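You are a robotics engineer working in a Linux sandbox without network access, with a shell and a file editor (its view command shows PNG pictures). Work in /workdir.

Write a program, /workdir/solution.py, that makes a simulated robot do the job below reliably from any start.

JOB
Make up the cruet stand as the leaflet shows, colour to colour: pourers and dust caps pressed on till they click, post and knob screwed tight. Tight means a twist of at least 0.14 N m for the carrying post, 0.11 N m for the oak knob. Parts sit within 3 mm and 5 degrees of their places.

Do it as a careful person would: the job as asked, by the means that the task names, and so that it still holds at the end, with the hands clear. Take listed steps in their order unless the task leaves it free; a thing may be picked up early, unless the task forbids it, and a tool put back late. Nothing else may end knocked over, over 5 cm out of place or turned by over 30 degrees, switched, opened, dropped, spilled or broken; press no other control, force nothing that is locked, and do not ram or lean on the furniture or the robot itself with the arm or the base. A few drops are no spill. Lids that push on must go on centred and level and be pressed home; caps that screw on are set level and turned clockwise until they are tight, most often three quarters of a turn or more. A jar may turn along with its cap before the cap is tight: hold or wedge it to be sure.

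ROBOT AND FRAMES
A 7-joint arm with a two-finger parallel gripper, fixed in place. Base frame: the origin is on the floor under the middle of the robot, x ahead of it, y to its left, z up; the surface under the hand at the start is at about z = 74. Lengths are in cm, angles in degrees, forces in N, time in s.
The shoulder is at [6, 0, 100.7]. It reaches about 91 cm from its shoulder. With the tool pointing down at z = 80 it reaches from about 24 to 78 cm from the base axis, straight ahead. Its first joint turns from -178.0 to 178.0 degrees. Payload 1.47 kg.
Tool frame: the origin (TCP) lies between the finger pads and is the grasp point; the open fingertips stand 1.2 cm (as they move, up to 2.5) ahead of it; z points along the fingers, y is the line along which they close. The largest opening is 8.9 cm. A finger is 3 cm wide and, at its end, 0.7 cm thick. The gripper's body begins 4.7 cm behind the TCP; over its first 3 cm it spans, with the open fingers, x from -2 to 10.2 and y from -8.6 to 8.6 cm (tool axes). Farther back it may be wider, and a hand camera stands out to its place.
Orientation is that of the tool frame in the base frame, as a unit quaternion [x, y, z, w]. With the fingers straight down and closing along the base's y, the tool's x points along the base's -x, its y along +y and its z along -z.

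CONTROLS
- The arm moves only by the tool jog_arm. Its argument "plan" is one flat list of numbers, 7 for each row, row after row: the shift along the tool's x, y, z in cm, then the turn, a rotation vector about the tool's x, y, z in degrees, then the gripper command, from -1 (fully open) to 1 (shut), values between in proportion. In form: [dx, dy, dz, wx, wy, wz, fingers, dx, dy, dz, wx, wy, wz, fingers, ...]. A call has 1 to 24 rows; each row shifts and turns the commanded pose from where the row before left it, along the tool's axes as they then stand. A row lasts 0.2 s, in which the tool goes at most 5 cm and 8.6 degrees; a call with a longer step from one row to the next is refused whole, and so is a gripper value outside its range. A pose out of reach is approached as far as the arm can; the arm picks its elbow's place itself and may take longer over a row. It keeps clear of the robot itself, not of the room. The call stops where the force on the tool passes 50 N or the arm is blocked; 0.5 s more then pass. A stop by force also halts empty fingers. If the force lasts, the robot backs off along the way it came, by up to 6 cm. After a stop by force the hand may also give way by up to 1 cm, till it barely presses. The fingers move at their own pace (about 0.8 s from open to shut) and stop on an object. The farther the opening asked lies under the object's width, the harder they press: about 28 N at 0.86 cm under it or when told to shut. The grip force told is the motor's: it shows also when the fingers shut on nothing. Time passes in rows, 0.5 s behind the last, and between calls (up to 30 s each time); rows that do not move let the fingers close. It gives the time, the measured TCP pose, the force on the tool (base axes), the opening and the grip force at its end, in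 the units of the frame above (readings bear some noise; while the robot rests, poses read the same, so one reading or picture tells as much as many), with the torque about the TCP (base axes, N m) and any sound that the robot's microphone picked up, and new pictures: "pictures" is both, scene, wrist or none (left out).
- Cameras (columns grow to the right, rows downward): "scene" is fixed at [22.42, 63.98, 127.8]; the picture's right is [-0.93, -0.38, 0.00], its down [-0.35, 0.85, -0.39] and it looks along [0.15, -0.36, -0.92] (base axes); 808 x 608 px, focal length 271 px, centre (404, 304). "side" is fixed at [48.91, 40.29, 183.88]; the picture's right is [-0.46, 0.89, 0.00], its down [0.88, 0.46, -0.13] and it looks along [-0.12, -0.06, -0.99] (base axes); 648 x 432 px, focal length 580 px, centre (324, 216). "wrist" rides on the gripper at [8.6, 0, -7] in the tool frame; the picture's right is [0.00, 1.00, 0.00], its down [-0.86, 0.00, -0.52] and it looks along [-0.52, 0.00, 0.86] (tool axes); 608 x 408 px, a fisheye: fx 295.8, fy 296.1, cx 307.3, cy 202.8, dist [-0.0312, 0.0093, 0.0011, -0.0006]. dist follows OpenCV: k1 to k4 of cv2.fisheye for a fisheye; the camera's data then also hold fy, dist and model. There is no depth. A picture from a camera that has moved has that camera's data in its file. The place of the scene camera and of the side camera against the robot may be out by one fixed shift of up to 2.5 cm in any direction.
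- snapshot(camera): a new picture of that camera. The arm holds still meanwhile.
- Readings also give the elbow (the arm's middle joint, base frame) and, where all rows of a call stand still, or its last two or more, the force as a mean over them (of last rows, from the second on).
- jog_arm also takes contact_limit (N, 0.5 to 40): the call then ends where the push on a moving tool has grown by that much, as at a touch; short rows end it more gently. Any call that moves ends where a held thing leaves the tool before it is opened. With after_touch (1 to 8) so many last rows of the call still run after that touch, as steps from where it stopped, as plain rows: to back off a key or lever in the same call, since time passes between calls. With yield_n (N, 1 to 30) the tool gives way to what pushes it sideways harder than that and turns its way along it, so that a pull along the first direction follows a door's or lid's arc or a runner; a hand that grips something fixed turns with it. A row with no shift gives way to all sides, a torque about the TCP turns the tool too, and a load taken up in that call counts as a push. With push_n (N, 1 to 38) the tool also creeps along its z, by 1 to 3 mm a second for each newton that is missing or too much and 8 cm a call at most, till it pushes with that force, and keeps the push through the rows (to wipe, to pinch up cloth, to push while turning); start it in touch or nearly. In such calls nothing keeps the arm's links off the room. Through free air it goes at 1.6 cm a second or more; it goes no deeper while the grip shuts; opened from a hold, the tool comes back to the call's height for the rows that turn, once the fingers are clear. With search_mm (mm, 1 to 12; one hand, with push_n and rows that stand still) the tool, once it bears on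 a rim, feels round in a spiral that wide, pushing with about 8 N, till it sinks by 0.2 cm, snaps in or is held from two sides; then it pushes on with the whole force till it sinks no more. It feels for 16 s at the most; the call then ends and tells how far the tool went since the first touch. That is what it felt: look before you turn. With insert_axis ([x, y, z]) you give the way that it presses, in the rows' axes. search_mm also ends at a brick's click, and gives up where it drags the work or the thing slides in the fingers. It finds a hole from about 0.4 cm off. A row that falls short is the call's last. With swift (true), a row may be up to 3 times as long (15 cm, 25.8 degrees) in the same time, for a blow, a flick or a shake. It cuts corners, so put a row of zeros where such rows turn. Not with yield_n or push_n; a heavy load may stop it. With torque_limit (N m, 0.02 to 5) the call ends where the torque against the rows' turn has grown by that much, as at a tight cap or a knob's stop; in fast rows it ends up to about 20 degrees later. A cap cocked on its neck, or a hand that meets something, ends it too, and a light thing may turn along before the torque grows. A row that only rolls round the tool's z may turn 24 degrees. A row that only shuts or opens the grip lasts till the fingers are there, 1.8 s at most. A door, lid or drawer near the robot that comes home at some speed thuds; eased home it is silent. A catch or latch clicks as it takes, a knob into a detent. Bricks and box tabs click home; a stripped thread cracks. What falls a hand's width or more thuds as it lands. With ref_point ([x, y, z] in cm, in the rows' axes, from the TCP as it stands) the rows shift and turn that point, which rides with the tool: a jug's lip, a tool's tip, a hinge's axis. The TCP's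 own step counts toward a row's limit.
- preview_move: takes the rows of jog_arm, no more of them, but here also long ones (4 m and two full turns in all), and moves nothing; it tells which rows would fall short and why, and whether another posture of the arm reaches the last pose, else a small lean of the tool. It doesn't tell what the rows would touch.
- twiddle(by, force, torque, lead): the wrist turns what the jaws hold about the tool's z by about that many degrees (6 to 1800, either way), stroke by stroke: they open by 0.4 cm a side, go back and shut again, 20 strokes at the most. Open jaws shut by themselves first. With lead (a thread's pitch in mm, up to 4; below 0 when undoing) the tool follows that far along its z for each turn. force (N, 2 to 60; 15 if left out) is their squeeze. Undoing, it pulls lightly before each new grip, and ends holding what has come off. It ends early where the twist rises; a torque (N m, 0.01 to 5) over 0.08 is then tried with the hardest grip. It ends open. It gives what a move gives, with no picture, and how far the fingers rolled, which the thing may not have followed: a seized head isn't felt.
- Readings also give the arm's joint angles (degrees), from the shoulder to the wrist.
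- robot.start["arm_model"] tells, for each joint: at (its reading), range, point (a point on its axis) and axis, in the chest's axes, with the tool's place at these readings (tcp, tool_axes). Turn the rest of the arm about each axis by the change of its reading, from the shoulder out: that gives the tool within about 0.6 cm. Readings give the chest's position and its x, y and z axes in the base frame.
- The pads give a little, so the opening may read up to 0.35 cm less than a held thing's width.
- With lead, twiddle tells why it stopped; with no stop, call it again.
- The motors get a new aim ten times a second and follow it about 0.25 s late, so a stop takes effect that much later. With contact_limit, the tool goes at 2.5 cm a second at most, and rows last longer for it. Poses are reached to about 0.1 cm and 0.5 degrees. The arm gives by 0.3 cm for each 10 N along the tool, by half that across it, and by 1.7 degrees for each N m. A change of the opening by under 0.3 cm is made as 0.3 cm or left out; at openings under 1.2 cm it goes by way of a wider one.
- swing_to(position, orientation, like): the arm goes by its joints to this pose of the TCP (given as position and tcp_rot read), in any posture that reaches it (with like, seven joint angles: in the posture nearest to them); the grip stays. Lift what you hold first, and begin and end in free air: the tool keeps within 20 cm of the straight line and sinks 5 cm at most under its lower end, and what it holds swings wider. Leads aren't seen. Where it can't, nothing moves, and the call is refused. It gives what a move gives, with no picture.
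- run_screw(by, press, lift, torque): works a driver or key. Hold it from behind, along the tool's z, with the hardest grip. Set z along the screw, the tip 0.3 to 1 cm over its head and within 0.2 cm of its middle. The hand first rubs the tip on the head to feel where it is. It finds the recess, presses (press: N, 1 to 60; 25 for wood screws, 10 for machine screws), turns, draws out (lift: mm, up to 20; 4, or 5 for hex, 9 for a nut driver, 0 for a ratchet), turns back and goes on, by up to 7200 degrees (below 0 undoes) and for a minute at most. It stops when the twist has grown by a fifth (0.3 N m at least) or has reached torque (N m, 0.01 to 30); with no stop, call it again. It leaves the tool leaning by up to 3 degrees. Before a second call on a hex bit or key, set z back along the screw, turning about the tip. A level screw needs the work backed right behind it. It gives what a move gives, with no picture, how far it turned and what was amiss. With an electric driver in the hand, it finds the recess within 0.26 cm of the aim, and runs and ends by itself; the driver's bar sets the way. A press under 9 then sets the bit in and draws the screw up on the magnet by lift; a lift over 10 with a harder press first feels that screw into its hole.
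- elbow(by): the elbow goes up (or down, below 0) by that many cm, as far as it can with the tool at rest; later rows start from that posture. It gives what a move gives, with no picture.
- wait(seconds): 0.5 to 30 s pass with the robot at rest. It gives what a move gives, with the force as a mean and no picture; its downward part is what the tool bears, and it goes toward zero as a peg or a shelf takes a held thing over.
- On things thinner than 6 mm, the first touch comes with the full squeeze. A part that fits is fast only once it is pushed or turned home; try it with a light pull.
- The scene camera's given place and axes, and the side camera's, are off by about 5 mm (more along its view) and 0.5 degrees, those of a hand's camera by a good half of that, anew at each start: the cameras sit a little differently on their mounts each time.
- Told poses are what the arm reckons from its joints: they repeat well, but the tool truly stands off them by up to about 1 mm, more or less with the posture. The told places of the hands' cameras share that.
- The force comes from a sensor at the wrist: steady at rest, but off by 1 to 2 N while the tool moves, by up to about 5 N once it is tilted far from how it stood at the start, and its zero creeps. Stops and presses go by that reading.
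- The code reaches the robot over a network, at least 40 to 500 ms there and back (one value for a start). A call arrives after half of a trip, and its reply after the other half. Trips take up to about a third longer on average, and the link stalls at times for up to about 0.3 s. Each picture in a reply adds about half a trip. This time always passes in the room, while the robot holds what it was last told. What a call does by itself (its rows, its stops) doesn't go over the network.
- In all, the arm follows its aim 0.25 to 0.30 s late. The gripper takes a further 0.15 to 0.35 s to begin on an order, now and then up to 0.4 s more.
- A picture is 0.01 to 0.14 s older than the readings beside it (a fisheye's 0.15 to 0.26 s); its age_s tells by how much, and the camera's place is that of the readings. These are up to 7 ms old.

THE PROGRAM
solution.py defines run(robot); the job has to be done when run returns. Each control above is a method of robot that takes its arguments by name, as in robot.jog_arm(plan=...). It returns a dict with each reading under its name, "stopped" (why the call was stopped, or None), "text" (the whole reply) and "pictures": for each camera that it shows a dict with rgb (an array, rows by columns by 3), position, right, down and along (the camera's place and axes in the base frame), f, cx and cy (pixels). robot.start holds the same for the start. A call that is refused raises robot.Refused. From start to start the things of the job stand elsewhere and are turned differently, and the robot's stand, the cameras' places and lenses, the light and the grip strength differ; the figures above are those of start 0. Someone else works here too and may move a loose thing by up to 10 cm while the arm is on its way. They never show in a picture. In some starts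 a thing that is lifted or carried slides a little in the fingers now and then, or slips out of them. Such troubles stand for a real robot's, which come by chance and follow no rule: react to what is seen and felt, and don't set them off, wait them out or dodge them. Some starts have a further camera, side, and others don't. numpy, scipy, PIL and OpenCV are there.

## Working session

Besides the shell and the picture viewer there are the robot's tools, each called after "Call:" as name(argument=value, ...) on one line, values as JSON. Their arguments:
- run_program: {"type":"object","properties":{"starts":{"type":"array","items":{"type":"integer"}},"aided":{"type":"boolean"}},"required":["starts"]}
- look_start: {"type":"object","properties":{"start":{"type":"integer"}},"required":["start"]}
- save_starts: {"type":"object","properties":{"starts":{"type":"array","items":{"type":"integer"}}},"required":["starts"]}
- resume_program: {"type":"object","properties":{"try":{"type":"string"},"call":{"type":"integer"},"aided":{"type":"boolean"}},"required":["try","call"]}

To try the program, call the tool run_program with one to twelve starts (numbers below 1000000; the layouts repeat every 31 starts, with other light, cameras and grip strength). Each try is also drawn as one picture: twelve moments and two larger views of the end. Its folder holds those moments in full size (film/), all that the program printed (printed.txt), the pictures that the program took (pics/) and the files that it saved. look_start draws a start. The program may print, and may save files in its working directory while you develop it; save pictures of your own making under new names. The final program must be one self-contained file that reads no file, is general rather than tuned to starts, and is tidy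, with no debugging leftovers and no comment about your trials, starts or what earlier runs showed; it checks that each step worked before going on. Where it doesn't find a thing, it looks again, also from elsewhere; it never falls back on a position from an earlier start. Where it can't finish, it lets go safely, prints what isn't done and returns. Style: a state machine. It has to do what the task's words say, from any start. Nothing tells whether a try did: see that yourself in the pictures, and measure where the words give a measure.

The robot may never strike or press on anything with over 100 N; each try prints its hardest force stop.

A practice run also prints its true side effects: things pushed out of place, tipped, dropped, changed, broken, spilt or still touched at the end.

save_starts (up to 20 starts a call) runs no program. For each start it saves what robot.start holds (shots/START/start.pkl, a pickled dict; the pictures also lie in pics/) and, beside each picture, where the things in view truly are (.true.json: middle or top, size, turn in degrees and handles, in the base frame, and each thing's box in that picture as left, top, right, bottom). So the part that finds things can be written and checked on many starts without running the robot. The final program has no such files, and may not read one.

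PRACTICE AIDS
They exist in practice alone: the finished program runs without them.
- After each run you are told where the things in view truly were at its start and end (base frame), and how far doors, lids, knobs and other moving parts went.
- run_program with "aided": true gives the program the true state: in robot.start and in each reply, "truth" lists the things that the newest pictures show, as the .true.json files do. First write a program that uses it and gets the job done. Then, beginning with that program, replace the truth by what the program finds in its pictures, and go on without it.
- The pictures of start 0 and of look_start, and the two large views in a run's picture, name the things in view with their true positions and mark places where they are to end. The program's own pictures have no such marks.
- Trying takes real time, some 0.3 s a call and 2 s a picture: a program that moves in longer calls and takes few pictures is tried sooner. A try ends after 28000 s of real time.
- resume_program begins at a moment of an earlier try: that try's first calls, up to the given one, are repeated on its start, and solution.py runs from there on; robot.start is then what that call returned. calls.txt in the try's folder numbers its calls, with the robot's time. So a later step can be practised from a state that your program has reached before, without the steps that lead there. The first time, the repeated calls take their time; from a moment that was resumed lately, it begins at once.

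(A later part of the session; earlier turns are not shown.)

View /workdir/tmp/sheet_053_start107.png

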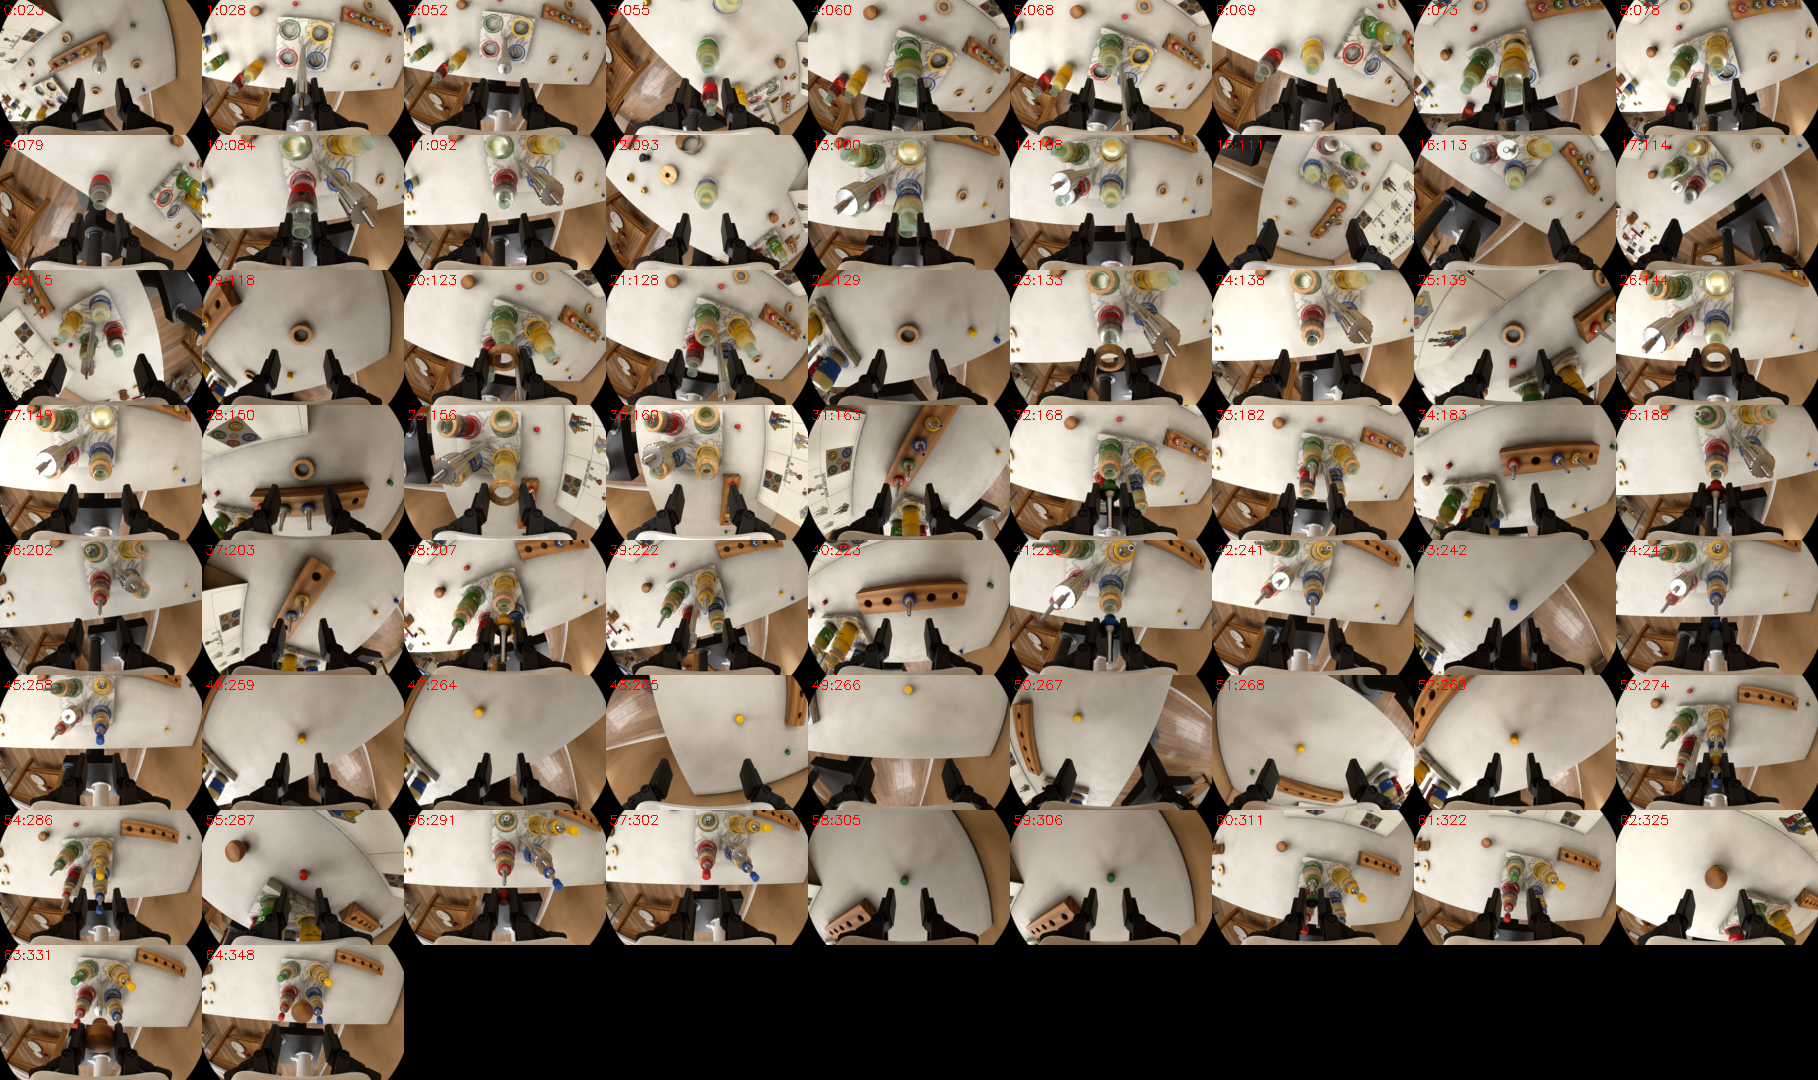

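View /workdir/tmp/sheet_053_start113.png

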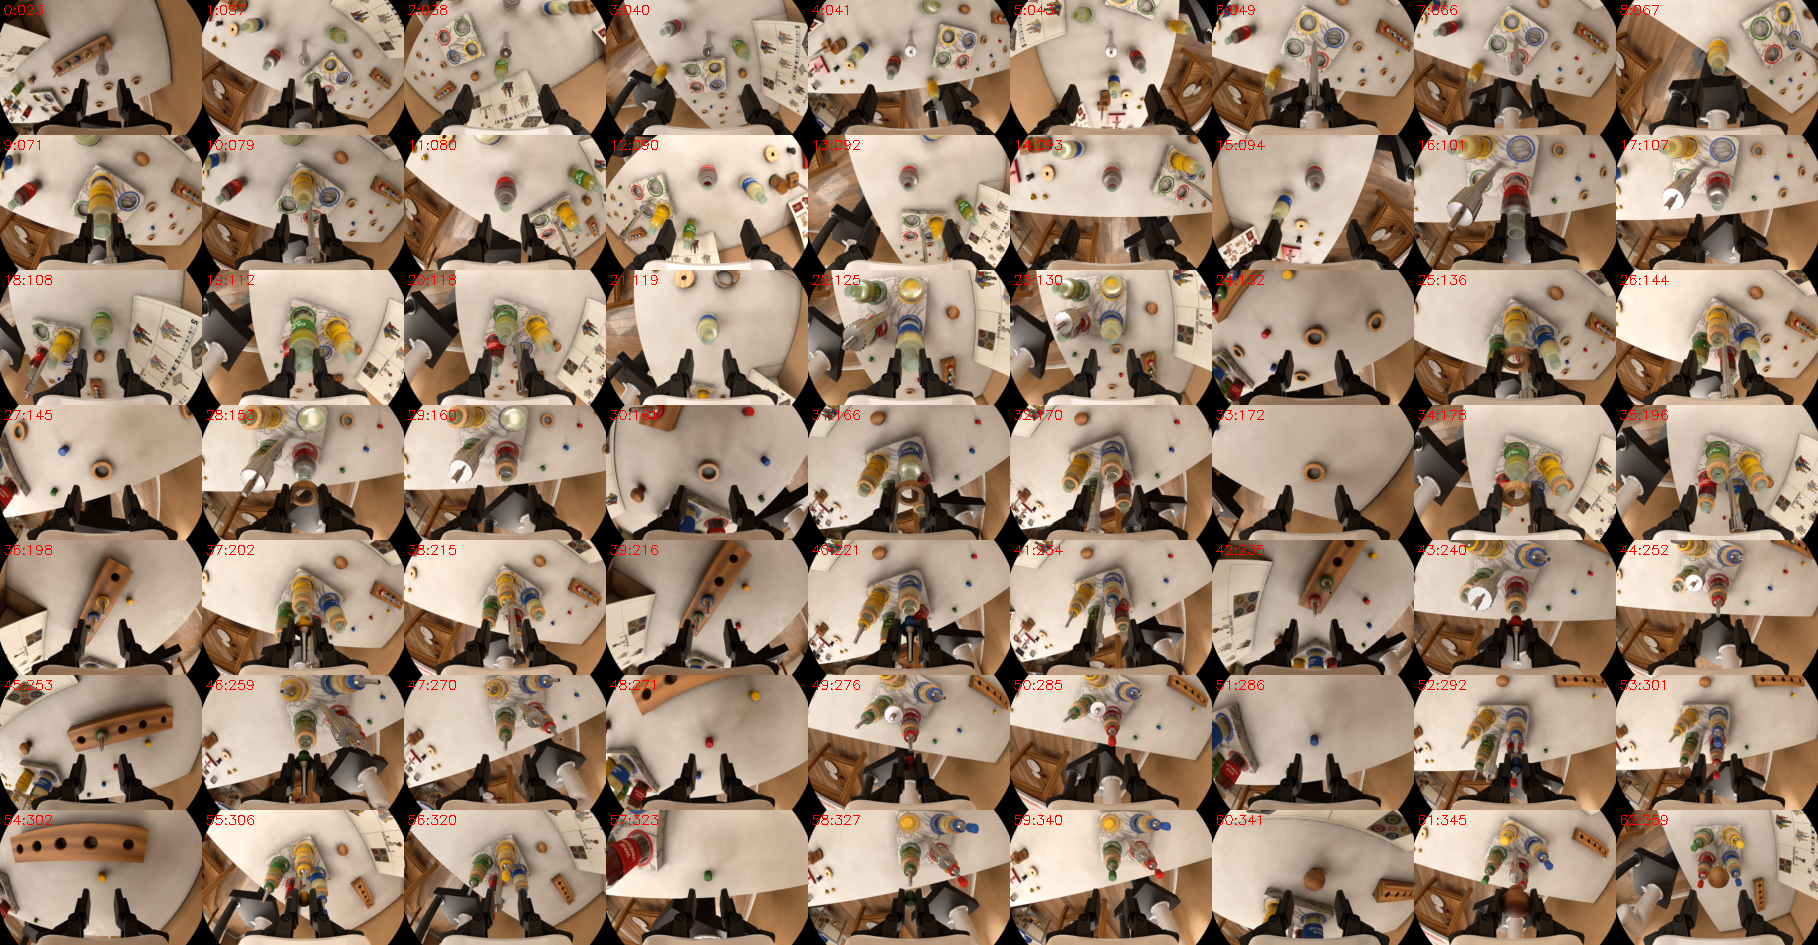

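View /workdir/tmp/sheet_053_start115.png

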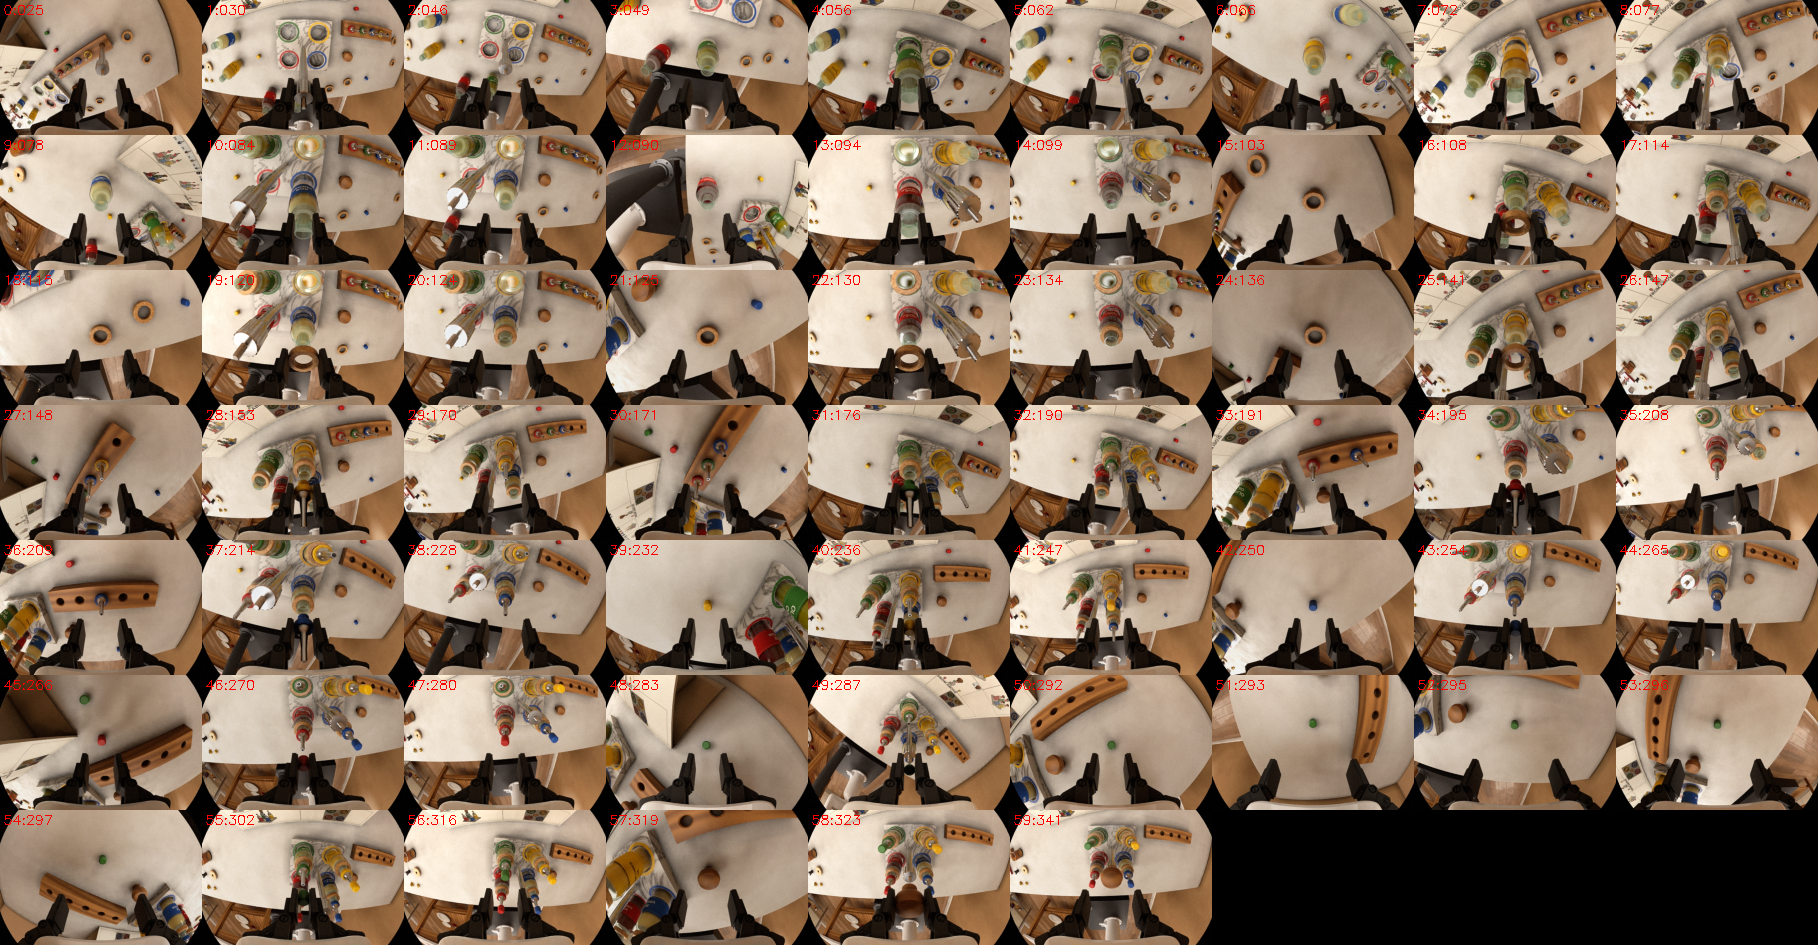

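Call:
run_program(starts=[119,120,121,122,123,124,125,126,127,128,129,130])

```text
start 119: the program ran to its end; ended at 931 s after 287 calls; force stops 0; side effects: none; picture: runs/054_start119/film.png
truly, at the start (base frame, cm): marble cruet base middle [4.3, 49.1, 76.1], turned 57.0 degrees; olive oil cruet middle [-23.6, 62.3, 80.9], turned -82.0 degrees; cork drip collar middle [8.2, 31.1, 74.5], turned -50.0 degrees; sunflower oil cruet middle [-16.2, 57.1, 80.9], turned 95.0 degrees; cork drip collar middle [40.3, 46.5, 74.5], turned 162.0 degrees; wine vinegar cruet middle [-5.5, 31.6, 80.9], turned -100.0 degrees; cork drip collar middle [25.1, 37.5, 74.5], turned 93.0 degrees; rice vinegar cruet middle [-23.3, 36.5, 80.9], turned -174.0 degrees; cork drip collar middle [48.3, 40.3, 74.5], turned 137.0 degrees; carrying post middle [46.3, 58.0, 84.7], turned -92.0 degrees; green pourer middle [32.0, 58.6, 79.0], turned -2.0 degrees; green dust cap middle [30.7, 40.1, 74.9], turned 116.0 degrees; yellow pourer middle [41.0, 58.2, 79.0], turned -2.0 degrees; yellow dust cap middle [54.8, 36.4, 74.9], turned 96.0 degrees; red pourer middle [27.5, 58.7, 79.0], turned -2.0 degrees; red dust cap middle [41.0, 37.8, 74.9], turned -15.0 degrees
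truly, at the end (base frame, cm): marble cruet base middle [4.3, 49.2, 76.1], turned 57.0 degrees; olive oil cruet middle [-2.0, 47.8, 82.1], turned -89.0 degrees; cork drip collar middle [10.8, 50.5, 86.9], turned -61.0 degrees; sunflower oil cruet middle [2.9, 55.6, 82.1], turned 76.0 degrees; cork drip collar middle [2.8, 55.6, 86.9], turned -160.0 degrees; wine vinegar cruet middle [5.9, 42.6, 82.1], turned -149.0 degrees; cork drip collar middle [5.9, 42.6, 86.9], turned 100.0 degrees; rice vinegar cruet middle [10.9, 50.4, 82.1], turned 101.0 degrees; cork drip collar middle [-2.1, 47.7, 86.9], turned -148.0 degrees; carrying post middle [4.3, 49.2, 87.0], turned -56.0 degrees; green pourer middle [-2.0, 47.8, 90.8], turned -19.0 degrees; green dust cap middle [-2.0, 47.8, 93.9], turned 117.0 degrees; yellow pourer middle [2.9, 55.7, 90.8], turned 61.0 degrees; yellow dust cap middle [2.9, 55.7, 93.9], turned 153.0 degrees; red pourer middle [5.9, 42.6, 90.8], turned 48.0 degrees; red dust cap middle [5.9, 42.6, 93.9], turned 28.0 degrees

start 120: the program ran to its end; ended at 948 s after 286 calls; force stops 0; side effects: none; picture: runs/054_start120/film.png
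truly, at the start (base frame, cm): marble cruet base middle [42.6, 5.8, 76.1], turned -173.0 degrees; olive oil cruet middle [49.3, 32.6, 80.9], turned 7.0 degrees; cork drip collar middle [38.0, -21.6, 74.5], turned 16.0 degrees; sunflower oil cruet middle [46.0, 22.5, 80.9], turned 70.0 degrees; cork drip collar middle [32.6, -9.6, 74.5], turned -142.0 degrees; wine vinegar cruet middle [36.1, 22.7, 80.9], turned -89.0 degrees; cork drip collar middle [46.7, -20.0, 74.5], turned -57.0 degrees; rice vinegar cruet middle [30.7, 40.0, 80.9], turned 21.0 degrees; cork drip collar middle [55.3, -38.8, 74.5], turned -103.0 degrees; carrying post middle [57.0, -27.8, 84.7], turned -179.0 degrees; green pourer middle [56.8, -13.5, 79.0], turned -89.0 degrees; green dust cap middle [32.9, -17.6, 74.9], turned -142.0 degrees; yellow pourer middle [56.9, -22.5, 79.0], turned -89.0 degrees; yellow dust cap middle [72.8, -14.4, 74.9], turned 30.0 degrees; red pourer middle [56.7, -9.0, 79.0], turned -89.0 degrees; red dust cap middle [58.5, 5.1, 74.9], turned 151.0 degrees
truly, at the end (base frame, cm): marble cruet base middle [42.6, 5.8, 76.1], turned -173.0 degrees; olive oil cruet middle [48.0, 1.7, 82.1], turned -38.0 degrees; cork drip collar middle [38.5, 0.5, 86.9], turned 52.0 degrees; sunflower oil cruet middle [38.5, 0.6, 82.1], turned 43.0 degrees; cork drip collar middle [46.7, 10.9, 86.9], turned -108.0 degrees; wine vinegar cruet middle [46.7, 11.0, 82.1], turned -111.0 degrees; cork drip collar middle [37.4, 9.8, 86.9], turned -5.0 degrees; rice vinegar cruet middle [37.4, 9.9, 82.1], turned -30.0 degrees; cork drip collar middle [48.0, 1.7, 86.9], turned -83.0 degrees; carrying post middle [42.6, 5.8, 87.0], turned -149.0 degrees; green pourer middle [48.0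, 1.7, 90.8], turned -32.0 degrees; green dust cap middle [48.0, 1.7, 93.9], turned -107.0 degrees; yellow pourer middle [38.5, 0.6, 90.8], turned -64.0 degrees; yellow dust cap middle [38.5, 0.6, 93.9], turned 43.0 degrees; red pourer middle [46.7, 11.0, 90.8], turned -63.0 degrees; red dust cap middle [46.7, 11.0, 93.9], turned 161.0 degrees

start 121: the program ran to its end; ended at 922 s after 264 calls; force stops 0; side effects: none; picture: runs/054_start121/film.png
truly, at the start (base frame, cm): marble cruet base middle [47.5, 6.5, 76.1], turned -164.0 degrees; olive oil cruet middle [31.4, 12.9, 80.9], turned -45.0 degrees; cork drip collar middle [41.5, -37.0, 74.5], turned -162.0 degrees; sunflower oil cruet middle [63.2, 9.7, 80.9], turned -169.0 degrees; cork drip collar middle [31.3, 1.6, 74.5], turned 35.0 degrees; wine vinegar cruet middle [34.6, 31.2, 80.9], turned 38.0 degrees; cork drip collar middle [43.4, -12.7, 74.5], turned -152.0 degrees; rice vinegar cruet middle [49.2, 34.2, 80.9], turned 99.0 degrees; cork drip collar middle [31.8, -35.7, 74.5], turned -62.0 degrees; carrying post middle [55.6, -30.5, 84.7], turned 174.0 degrees; green pourer middle [57.2, -16.3, 79.0], turned -96.0 degrees; green dust cap middle [44.0, -22.2, 74.9], turned 127.0 degrees; yellow pourer middle [56.2, -25.3, 79.0], turned -96.0 degrees; yellow dust cap middle [42.7, -28.9, 74.9], turned 33.0 degrees; red pourer middle [57.7, -11.8, 79.0], turned -96.0 degrees; red dust cap middle [64.0, -33.7, 74.9], turned -162.0 degrees
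truly, at the end (base frame, cm): marble cruet base middle [47.5, 6.5, 76.1], turned -164.0 degrees; olive oil cruet middle [53.3, 3.4, 82.1], turned -68.0 degrees; cork drip collar middle [44.5, 0.6, 86.9], turned -115.0 degrees; sunflower oil cruet middle [44.4, 0.6, 82.1], turned -177.0 degrees; cork drip collar middle [41.7, 9.8, 86.9], turned 77.0 degrees; wine vinegar cruet middle [50.7, 12.3, 82.1], turned 6.0 degrees; cork drip collar middle [50.7, 12.3, 86.9], turned -118.0 degrees; rice vinegar cruet middle [41.7, 9.8, 82.1], turned 66.0 degrees; cork drip collar middle [53.4, 3.4, 86.9], turned -4.0 degrees; carrying post middle [47.5, 6.5, 87.0], turned -148.0 degrees; green pourer middle [53.3, 3.4, 90.8], turned -25.0 degrees; green dust cap middle [53.3, 3.4, 93.9], turned 161.0 degrees; yellow pourer middle [44.4, 0.6, 90.8], turned -68.0 degrees; yellow dust cap middle [44.4, 0.6, 93.9], turned 72.0 degrees; red pourer middle [50.7, 12.3, 90.8], turned -69.0 degrees; red dust cap middle [50.7, 12.3, 93.9], turned -117.0 degrees

start 122: the program ran to its end; ended at 965 s after 304 calls; force stops 0; side effects: none; picture: runs/054_start122/film.png
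truly, at the start (base frame, cm): marble cruet base middle [50.5, 9.7, 76.1], turned -89.0 degrees; olive oil cruet middle [40.3, 42.0, 80.9], turned -157.0 degrees; cork drip collar middle [32.8, 6.5, 74.5], turned 93.0 degrees; sunflower oil cruet middle [55.6, 44.8, 80.9], turned -55.0 degrees; cork drip collar middle [35.7, -19.9, 74.5], turned -22.0 degrees; wine vinegar cruet middle [43.0, 32.3, 80.9], turned -156.0 degrees; cork drip collar middle [41.9, -27.1, 74.5], turned 21.0 degrees; rice vinegar cruet middle [44.3, 23.3, 80.9], turned -72.0 degrees; cork drip collar middle [31.8, -39.1, 74.5], turned -115.0 degrees; carrying post middle [60.0, -28.2, 84.7], turned 177.0 degrees; green pourer middle [60.8, -13.9, 79.0], turned -93.0 degrees; green dust cap middle [36.4, -28.9, 74.9], turned 146.0 degrees; yellow pourer middle [60.3, -22.9, 79.0], turned -93.0 degrees; yellow dust cap middle [54.1, -8.5, 74.9], turned 8.0 degrees; red pourer middle [61.1, -9.4, 79.0], turned -93.0 degrees; red dust cap middle [52.2, -4.0, 74.9], turned 43.0 degrees
truly, at the end (base frame, cm): marble cruet base middle [50.5, 9.7, 76.1], turned -89.0 degrees; olive oil cruet middle [55.1, 14.5, 82.1], turned 168.0 degrees; cork drip collar middle [45.9, 4.9, 86.9], turned 46.0 degrees; sunflower oil cruet middle [55.3, 5.0, 82.1], turned -112.0 degrees; cork drip collar middle [45.7, 14.4, 86.9], turned 13.0 degrees; wine vinegar cruet middle [45.8, 14.4, 82.1], turned 154.0 degrees; cork drip collar middle [55.3, 4.9, 86.9], turned 14.0 degrees; rice vinegar cruet middle [45.8, 4.9, 82.1], turned -96.0 degrees; cork drip collar middle [55.0, 14.4, 86.9], turned -42.0 degrees; carrying post middle [50.5, 9.7, 87.0], turned -144.0 degrees; green pourer middle [55.1, 14.5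, 90.8], turned -13.0 degrees; green dust cap middle [55.1, 14.5, 93.9], turned -153.0 degrees; yellow pourer middle [55.3, 5.0, 90.8], turned -45.0 degrees; yellow dust cap middle [55.3, 5.0, 93.9], turned 34.0 degrees; red pourer middle [45.8, 14.4, 90.8], turned -94.0 degrees; red dust cap middle [45.8, 14.4, 93.9], turned 108.0 degrees

start 123: the program ran to its end; ended at 1090 s after 336 calls; force stops 0; side effects: none; picture: runs/054_start123/film.png
truly, at the start (base frame, cm): marble cruet base middle [45.0, 49.3, 76.1], turned 138.0 degrees; olive oil cruet middle [17.6, 67.0, 80.9], turned -35.0 degrees; cork drip collar middle [26.8, 46.2, 74.5], turned -30.0 degrees; sunflower oil cruet middle [30.2, 65.0, 80.9], turned 17.0 degrees; cork drip collar middle [62.3, 23.8, 74.5], turned -143.0 degrees; wine vinegar cruet middle [15.7, 53.8, 80.9], turned 71.0 degrees; cork drip collar middle [53.6, 12.5, 74.5], turned -146.0 degrees; rice vinegar cruet middle [50.3, 63.6, 80.9], turned -63.0 degrees; cork drip collar middle [58.8, 6.6, 74.5], turned 127.0 degrees; carrying post middle [71.2, 26.0, 84.7], turned -140.0 degrees; green pourer middle [62.0, 36.9, 79.0], turned -50.0 degrees; green dust cap middle [83.3, 27.0, 74.9], turned 79.0 degrees; yellow pourer middle [67.8, 30.0, 79.0], turned -50.0 degrees; yellow dust cap middle [44.8, 20.8, 74.9], turned 96.0 degrees; red pourer middle [59.1, 40.3, 79.0], turned -50.0 degrees; red dust cap middle [56.4, 17.7, 74.9], turned -46.0 degrees
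truly, at the end (base frame, cm): marble cruet base middle [45.0, 49.3, 76.1], turned 138.0 degrees; olive oil cruet middle [45.4, 42.7, 82.1], turned -71.0 degrees; cork drip collar middle [44.7, 55.9, 86.9], turned -61.0 degrees; sunflower oil cruet middle [38.4, 49.0, 82.1], turned -7.0 degrees; cork drip collar middle [51.6, 49.7, 86.9], turned -128.0 degrees; wine vinegar cruet middle [51.7, 49.7, 82.1], turned 18.0 degrees; cork drip collar middle [38.5, 49.1, 86.9], turned -120.0 degrees; rice vinegar cruet middle [44.6, 56.0, 82.1], turned -141.0 degrees; cork drip collar middle [45.4, 42.6, 86.9], turned -169.0 degrees; carrying post middle [45.0, 49.3, 87.0], turned -105.0 degrees; green pourer middle [45.4, 42.7, 90.8], turned -89.0 degrees; green dust cap middle [45.4, 42.7, 93.9], turned 108.0 degrees; yellow pourer middle [38.4, 49.0, 90.8], turned 10.0 degrees; yellow dust cap middle [38.4, 49.0, 93.9], turned 114.0 degrees; red pourer middle [51.7, 49.7, 90.8], turned -57.0 degrees; red dust cap middle [51.7, 49.7, 93.9], turned -18.0 degrees

start 124: the program ran to its end; ended at 983 s after 283 calls; force stops 0; side effects: none; picture: runs/054_start124/film.png
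truly, at the start (base frame, cm): marble cruet base middle [35.4, 41.6, 76.1], turned 26.0 degrees; olive oil cruet middle [7.8, 58.4, 80.9], turned -162.0 degrees; cork drip collar middle [56.7, -3.1, 74.5], turned -57.0 degrees; sunflower oil cruet middle [22.3, 29.5, 80.9], turned -19.0 degrees; cork drip collar middle [55.0, 6.1, 74.5], turned -150.0 degrees; wine vinegar cruet middle [24.2, 64.4, 80.9], turned 113.0 degrees; cork drip collar middle [47.5, 8.2, 74.5], turned -54.0 degrees; rice vinegar cruet middle [12.5, 50.5, 80.9], turned 54.0 degrees; cork drip collar middle [49.1, 18.5, 74.5], turned -105.0 degrees; carrying post middle [70.6, 17.8, 84.7], turned -135.0 degrees; green pourer middle [60.5, 27.9, 79.0], turned -45.0 degrees; green dust cap middle [38.8, 25.7, 74.9], turned 132.0 degrees; yellow pourer middle [66.8, 21.6, 79.0], turned -45.0 degrees; yellow dust cap middle [39.9, 13.2, 74.9], turned 151.0 degrees; red pourer middle [57.3, 31.1, 79.0], turned -45.0 degrees; red dust cap middle [80.5, 16.0, 74.9], turned 84.0 degrees
truly, at the end (base frame, cm): marble cruet base middle [35.5, 41.6, 76.1], turned 25.0 degrees; olive oil cruet middle [29.3, 43.8, 82.1], turned -129.0 degrees; cork drip collar middle [29.4, 43.8, 86.9], turned 7.0 degrees; sunflower oil cruet middle [37.7, 47.9, 82.1], turned -23.0 degrees; cork drip collar middle [37.7, 47.9, 86.9], turned -101.0 degrees; wine vinegar cruet middle [33.3, 35.4, 82.1], turned 71.0 degrees; cork drip collar middle [33.2, 35.4, 86.9], turned -33.0 degrees; rice vinegar cruet middle [41.7, 39.5, 82.1], turned -21.0 degrees; cork drip collar middle [41.7, 39.6, 86.9], turned -121.0 degrees; carrying post middle [35.5, 41.6, 87.0], turned -96.0 degrees; green pourer middle [29.3,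 43.8, 90.8], turned -62.0 degrees; green dust cap middle [29.3, 43.8, 93.9], turned 116.0 degrees; yellow pourer middle [37.7, 47.9, 90.8], turned 32.0 degrees; yellow dust cap middle [37.7, 47.9, 93.9], turned -174.0 degrees; red pourer middle [33.3, 35.4, 90.8], turned 8.0 degrees; red dust cap middle [33.3, 35.4, 93.9], turned 126.0 degrees

start 125: the program ran to its end; ended at 971 s after 306 calls; force stops 0; side effects: none; picture: runs/054_start125/film.png
truly, at the start (base frame, cm): marble cruet base middle [6.2, 57.8, 76.1], turned 87.0 degrees; olive oil cruet middle [-17.0, 52.8, 80.9], turned 179.0 degrees; cork drip collar middle [49.3, 33.6, 74.5], turned 36.0 degrees; sunflower oil cruet middle [-7.6, 38.6, 80.9], turned 157.0 degrees; cork drip collar middle [27.1, 48.6, 74.5], turned -180.0 degrees; wine vinegar cruet middle [0.5, 40.4, 80.9], turned -19.0 degrees; cork drip collar middle [36.9, 29.1, 74.5], turned -13.0 degrees; rice vinegar cruet middle [24.2, 41.9, 80.9], turned 161.0 degrees; cork drip collar middle [41.8, 49.6, 74.5], turned 171.0 degrees; carrying post middle [46.6, 58.4, 84.7], turned -90.0 degrees; green pourer middle [32.3, 58.3, 79.0], turned 0.0 degrees; green dust cap middle [21.4, 62.3, 74.9], turned -20.0 degrees; yellow pourer middle [41.3, 58.3, 79.0], turned 0.0 degrees; yellow dust cap middle [39.3, 71.1, 74.9], turned -95.0 degrees; red pourer middle [27.8, 58.2, 79.0], turned 0.0 degrees; red dust cap middle [54.4, 59.0, 74.9], turned 165.0 degrees
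truly, at the end (base frame, cm): marble cruet base middle [6.2, 57.8, 76.1], turned 87.0 degrees; olive oil cruet middle [1.2, 53.4, 82.1], turned 140.0 degrees; cork drip collar middle [1.2, 53.5, 86.9], turned 82.0 degrees; sunflower oil cruet middle [1.6, 62.8, 82.1], turned 142.0 degrees; cork drip collar middle [11.2, 62.5, 86.9], turned -151.0 degrees; wine vinegar cruet middle [10.7, 52.9, 82.1], turned -32.0 degrees; cork drip collar middle [1.6, 62.8, 86.9], turned 38.0 degrees; rice vinegar cruet middle [11.1, 62.4, 82.1], turned 160.0 degrees; cork drip collar middle [10.7, 53.0, 86.9], turned -148.0 degrees; carrying post middle [6.2, 57.8, 87.0], turned -56.0 degrees; green pourer middle [1.2, 53.4, 90.8], turned 49.0 degrees; green dust cap middle [1.2, 53.4, 93.9], turned -71.0 degrees; yellow pourer middle [1.6, 62.8, 90.8], turned 35.0 degrees; yellow dust cap middle [1.6, 62.8, 93.9], turned -65.0 degrees; red pourer middle [10.7, 52.9, 90.8], turned 16.0 degrees; red dust cap middle [10.7, 52.9, 93.9], turned -154.0 degrees

start 126: the program ran to its end; ended at 972 s after 292 calls; force stops 0; side effects: none; picture: runs/054_start126/film.png
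truly, at the start (base frame, cm): marble cruet base middle [12.3, 57.7, 76.1], turned -2.0 degrees; olive oil cruet middle [-16.2, 43.9, 80.9], turned -164.0 degrees; cork drip collar middle [36.2, 71.2, 74.5], turned 93.0 degrees; sunflower oil cruet middle [-5.1, 41.1, 80.9], turned 86.0 degrees; cork drip collar middle [33.3, 42.3, 74.5], turned -130.0 degrees; wine vinegar cruet middle [-10.9, 57.4, 80.9], turned 149.0 degrees; cork drip collar middle [43.7, 46.2, 74.5], turned 81.0 degrees; rice vinegar cruet middle [-3.6, 52.4, 80.9], turned 90.0 degrees; cork drip collar middle [41.5, 54.0, 74.5], turned 20.0 degrees; carrying post middle [45.3, 62.6, 84.7], turned -88.0 degrees; green pourer middle [31.0, 62.2, 79.0], turned 2.0 degrees; green dust cap middle [22.7, 43.6, 74.9], turned 111.0 degrees; yellow pourer middle [40.0, 62.5, 79.0], turned 2.0 degrees; yellow dust cap middle [32.3, 35.9, 74.9], turned 164.0 degrees; red pourer middle [26.5, 62.1, 79.0], turned 2.0 degrees; red dust cap middle [53.2, 60.4, 74.9], turned 119.0 degrees
truly, at the end (base frame, cm): marble cruet base middle [12.3, 57.7, 76.1], turned -2.0 degrees; olive oil cruet middle [7.8, 62.7, 82.1], turned 168.0 degrees; cork drip collar middle [16.8, 52.9, 86.9], turned 104.0 degrees; sunflower oil cruet middle [17.2, 62.3, 82.1], turned 52.0 degrees; cork drip collar middle [7.3, 53.2, 86.9], turned -109.0 degrees; wine vinegar cruet middle [7.3, 53.2, 82.1], turned 122.0 degrees; cork drip collar middle [7.7, 62.8, 86.9], turned 114.0 degrees; rice vinegar cruet middle [16.7, 52.9, 82.1], turned 67.0 degrees; cork drip collar middle [17.1, 62.4, 86.9], turned 24.0 degrees; carrying post middle [12.3, 57.7, 87.0], turned -64.0 degrees; green pourer middle [7.8, 62.7, 90.8],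 turned 71.0 degrees; green dust cap middle [7.8, 62.7, 93.9], turned 131.0 degrees; yellow pourer middle [17.2, 62.3, 90.8], turned 11.0 degrees; yellow dust cap middle [17.2, 62.3, 93.9], turned -170.0 degrees; red pourer middle [7.3, 53.2, 90.8], turned 48.0 degrees; red dust cap middle [7.3, 53.2, 93.9], turned 156.0 degrees

start 127: the program ran to its end; ended at 914 s after 290 calls; force stops 0; side effects: none; picture: runs/054_start127/film.png
truly, at the start (base frame, cm): marble cruet base middle [48.0, 9.6, 76.1], turned 4.0 degrees; olive oil cruet middle [60.5, 34.2, 80.9], turned -12.0 degrees; cork drip collar middle [39.0, -35.0, 74.5], turned -92.0 degrees; sunflower oil cruet middle [42.0, 42.8, 80.9], turned -164.0 degrees; cork drip collar middle [64.1, 2.3, 74.5], turned 21.0 degrees; wine vinegar cruet middle [33.5, 22.8, 80.9], turned 140.0 degrees; cork drip collar middle [47.8, -5.0, 74.5], turned -75.0 degrees; rice vinegar cruet middle [28.9, 35.6, 80.9], turned 175.0 degrees; cork drip collar middle [31.9, -26.0, 74.5], turned -179.0 degrees; carrying post middle [57.5, -27.3, 84.7], turned 180.0 degrees; green pourer middle [57.5, -13.0, 79.0], turned -90.0 degrees; green dust cap middle [39.5, -8.9, 74.9], turned -5.0 degrees; yellow pourer middle [57.5, -22.0, 79.0], turned -90.0 degrees; yellow dust cap middle [69.9, -14.4, 74.9], turned -22.0 degrees; red pourer middle [57.5, -8.5, 79.0], turned -90.0 degrees; red dust cap middle [35.4, 5.1, 74.9], turned -8.0 degrees
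truly, at the end (base frame, cm): marble cruet base middle [48.0, 9.6, 76.1], turned 4.0 degrees; olive oil cruet middle [42.9, 13.9, 82.1], turned -44.0 degrees; cork drip collar middle [42.8, 14.0, 86.9], turned -44.0 degrees; sunflower oil cruet middle [52.4, 14.6, 82.1], turned 164.0 degrees; cork drip collar middle [43.6, 4.5, 86.9], turned -14.0 degrees; wine vinegar cruet middle [43.5, 4.5, 82.1], turned 108.0 degrees; cork drip collar middle [53.0, 5.2, 86.9], turned -31.0 degrees; rice vinegar cruet middle [53.0, 5.2, 82.1], turned 104.0 degrees; cork drip collar middle [52.4, 14.5, 86.9], turned -117.0 degrees; carrying post middle [48.0, 9.6, 87.0], turned -145.0 degrees; green pourer middle [42.9, 13.9, 90.8], turned -87.0 degrees; green dust cap middle [42.9, 13.9, 93.9], turned 11.0 degrees; yellow pourer middle [52.4, 14.6, 90.8], turned -10.0 degrees; yellow dust cap middle [52.4, 14.6, 93.9], turned 96.0 degrees; red pourer middle [43.5, 4.5, 90.8], turned -13.0 degrees; red dust cap middle [43.5, 4.5, 93.9], turned -61.0 degrees

start 128: the program ran to its end; ended at 1089 s after 318 calls; force stops 0; side effects: none; picture: runs/054_start128/film.png
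truly, at the start (base frame, cm): marble cruet base middle [34.8, 40.7, 76.1], turned -134.0 degrees; olive oil cruet middle [8.2, 55.4, 80.9], turned 37.0 degrees; cork drip collar middle [36.9, 23.2, 74.5], turned -52.0 degrees; sunflower oil cruet middle [12.7, 42.2, 80.9], turned 54.0 degrees; cork drip collar middle [43.7, 9.1, 74.5], turned -57.0 degrees; wine vinegar cruet middle [23.5, 59.4, 80.9], turned 101.0 degrees; cork drip collar middle [53.4, 6.8, 74.5], turned 55.0 degrees; rice vinegar cruet middle [18.6, 48.3, 80.9], turned 158.0 degrees; cork drip collar middle [58.3, 23.1, 74.5], turned -141.0 degrees; carrying post middle [70.6, 25.9, 84.7], turned -126.0 degrees; green pourer middle [59.0, 34.3, 79.0], turned -36.0 degrees; green dust cap middle [44.1, 24.0, 74.9], turned 96.0 degrees; yellow pourer middle [66.3, 29.0, 79.0], turned -36.0 degrees; yellow dust cap middle [78.3, 23.3, 74.9], turned -145.0 degrees; red pourer middle [55.3, 36.9, 79.0], turned -36.0 degrees; red dust cap middle [21.3, 31.6, 74.9], turned 11.0 degrees
truly, at the end (base frame, cm): marble cruet base middle [34.8, 40.7, 76.1], turned -134.0 degrees; olive oil cruet middle [41.5, 40.8, 82.1], turned -17.0 degrees; cork drip collar middle [28.2, 40.8, 86.9], turned 27.0 degrees; sunflower oil cruet middle [34.9, 34.1, 82.1], turned 26.0 degrees; cork drip collar middle [35.0, 34.1, 86.9], turned -11.0 degrees; wine vinegar cruet middle [34.7, 47.4, 82.1], turned 86.0 degrees; cork drip collar middle [41.5, 40.8, 86.9], turned 76.0 degrees; rice vinegar cruet middle [28.1, 40.8, 82.1], turned 123.0 degrees; cork drip collar middle [34.8, 47.5, 86.9], turned -86.0 degrees; carrying post middle [34.8, 40.7, 87.0], turned -103.0 degrees; green pourer middle [41.5, 40.8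, 90.8], turned 0.0 degrees; green dust cap middle [41.5, 40.8, 93.9], turned 114.0 degrees; yellow pourer middle [34.9, 34.1, 90.8], turned 27.0 degrees; yellow dust cap middle [34.9, 34.1, 93.9], turned -94.0 degrees; red pourer middle [34.7, 47.4, 90.8], turned 37.0 degrees; red dust cap middle [34.7, 47.4, 93.9], turned 6.0 degrees

start 129: the program ran to its end; ended at 992 s after 306 calls; force stops 0; side effects: none; picture: runs/054_start129/film.png
truly, at the start (base frame, cm): marble cruet base middle [1.8, 49.6, 76.1], turned -171.0 degrees; olive oil cruet middle [-16.9, 55.7, 80.9], turned -25.0 degrees; cork drip collar middle [19.7, 37.8, 74.5], turned 94.0 degrees; sunflower oil cruet middle [-5.1, 33.0, 80.9], turned 5.0 degrees; cork drip collar middle [12.9, 31.0, 74.5], turned 143.0 degrees; wine vinegar cruet middle [-26.0, 48.7, 80.9], turned -152.0 degrees; cork drip collar middle [41.8, 35.1, 74.5], turned -155.0 degrees; rice vinegar cruet middle [3.1, 29.8, 80.9], turned -85.0 degrees; cork drip collar middle [54.4, 49.6, 74.5], turned 96.0 degrees; carrying post middle [35.9, 46.1, 84.7], turned -113.0 degrees; green pourer middle [22.8, 51.8, 79.0], turned -23.0 degrees; green dust cap middle [32.8, 61.1, 74.9], turned -143.0 degrees; yellow pourer middle [31.1, 48.2, 79.0], turned -23.0 degrees; yellow dust cap middle [34.3, 32.1, 74.9], turned -135.0 degrees; red pourer middle [18.7, 53.6, 79.0], turned -23.0 degrees; red dust cap middle [42.8, 42.5, 74.9], turned -179.0 degrees
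truly, at the end (base frame, cm): marble cruet base middle [1.8, 49.6, 76.1], turned -171.0 degrees; olive oil cruet middle [7.3, 45.7, 82.1], turned -49.0 degrees; cork drip collar middle [5.7, 55.1, 86.9], turned 104.0 degrees; sunflower oil cruet middle [-2.1, 44.2, 82.1], turned -13.0 degrees; cork drip collar middle [-3.5, 53.6, 86.9], turned 175.0 degrees; wine vinegar cruet middle [5.7, 55.1, 82.1], turned 165.0 degrees; cork drip collar middle [-2.1, 44.3, 86.9], turned -108.0 degrees; rice vinegar cruet middle [-3.6, 53.5, 82.1], turned -80.0 degrees; cork drip collar middle [7.3, 45.7, 86.9], turned 139.0 degrees; carrying post middle [1.8, 49.6, 87.0], turned -75.0 degrees; green pourer middle [7.3, 45.7, 90.8], turned -7.0 degrees; green dust cap middle [7.3, 45.7, 93.9], turned -121.0 degrees; yellow pourer middle [-2.1, 44.2, 90.8], turned 5.0 degrees; yellow dust cap middle [-2.1, 44.2, 93.9], turned -83.0 degrees; red pourer middle [5.7, 55.1, 90.8], turned -59.0 degrees; red dust cap middle [5.7, 55.1, 93.9], turned -62.0 degrees

start 130: the program ran to its end; ended at 1100 s after 348 calls; force stops 0; side effects: none; picture: runs/054_start130/film.png
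truly, at the start (base frame, cm): marble cruet base middle [4.0, 44.7, 76.1], turned -81.0 degrees; olive oil cruet middle [-35.2, 55.5, 80.9], turned -106.0 degrees; cork drip collar middle [26.1, 29.5, 74.5], turned -179.0 degrees; sunflower oil cruet middle [-14.8, 59.6, 80.9], turned -13.0 degrees; cork drip collar middle [33.2, 36.4, 74.5], turned -112.0 degrees; wine vinegar cruet middle [-11.1, 41.8, 80.9], turned 51.0 degrees; cork drip collar middle [52.6, 57.6, 74.5], turned 126.0 degrees; rice vinegar cruet middle [-15.5, 29.2, 80.9], turned 47.0 degrees; cork drip collar middle [42.6, 43.7, 74.5], turned -122.0 degrees; carrying post middle [44.6, 56.6, 84.7], turned -92.0 degrees; green pourer middle [30.3, 57.1, 79.0], turned -2.0 degrees; green dust cap middle [50.0, 32.8, 74.9], turned 84.0 degrees; yellow pourer middle [39.3, 56.8, 79.0], turned -2.0 degrees; yellow dust cap middle [3.3, 31.8, 74.9], turned -62.0 degrees; red pourer middle [25.8, 57.3, 79.0], turned -2.0 degrees; red dust cap middle [22.2, 34.0, 74.9], turned 92.0 degrees
truly, at the end (base frame, cm): marble cruet base middle [4.0, 44.6, 76.1], turned -81.0 degrees; olive oil cruet middle [7.8, 50.0, 82.1], turned -158.0 degrees; cork drip collar middle [0.2, 39.3, 86.9], turned 174.0 degrees; sunflower oil cruet middle [9.2, 40.7, 82.1], turned -36.0 degrees; cork drip collar middle [-1.3, 48.5, 86.9], turned -66.0 degrees; wine vinegar cruet middle [-1.4, 48.6, 82.1], turned 38.0 degrees; cork drip collar middle [7.8, 50.0, 86.9], turned -177.0 degrees; rice vinegar cruet middle [0.1, 39.3, 82.1], turned -92.0 degrees; cork drip collar middle [9.3, 40.8, 86.9], turned -87.0 degrees; carrying post middle [4.0, 44.6, 87.0], turned -54.0 degrees; green pourer middle [7.8, 50.0,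 90.8], turned 59.0 degrees; green dust cap middle [7.8, 50.0, 93.9], turned 135.0 degrees; yellow pourer middle [9.2, 40.7, 90.8], turned 23.0 degrees; yellow dust cap middle [9.2, 40.7, 93.9], turned -21.0 degrees; red pourer middle [-1.4, 48.6, 90.8], turned 26.0 degrees; red dust cap middle [-1.4, 48.6, 93.9], turned 125.0 degrees
```

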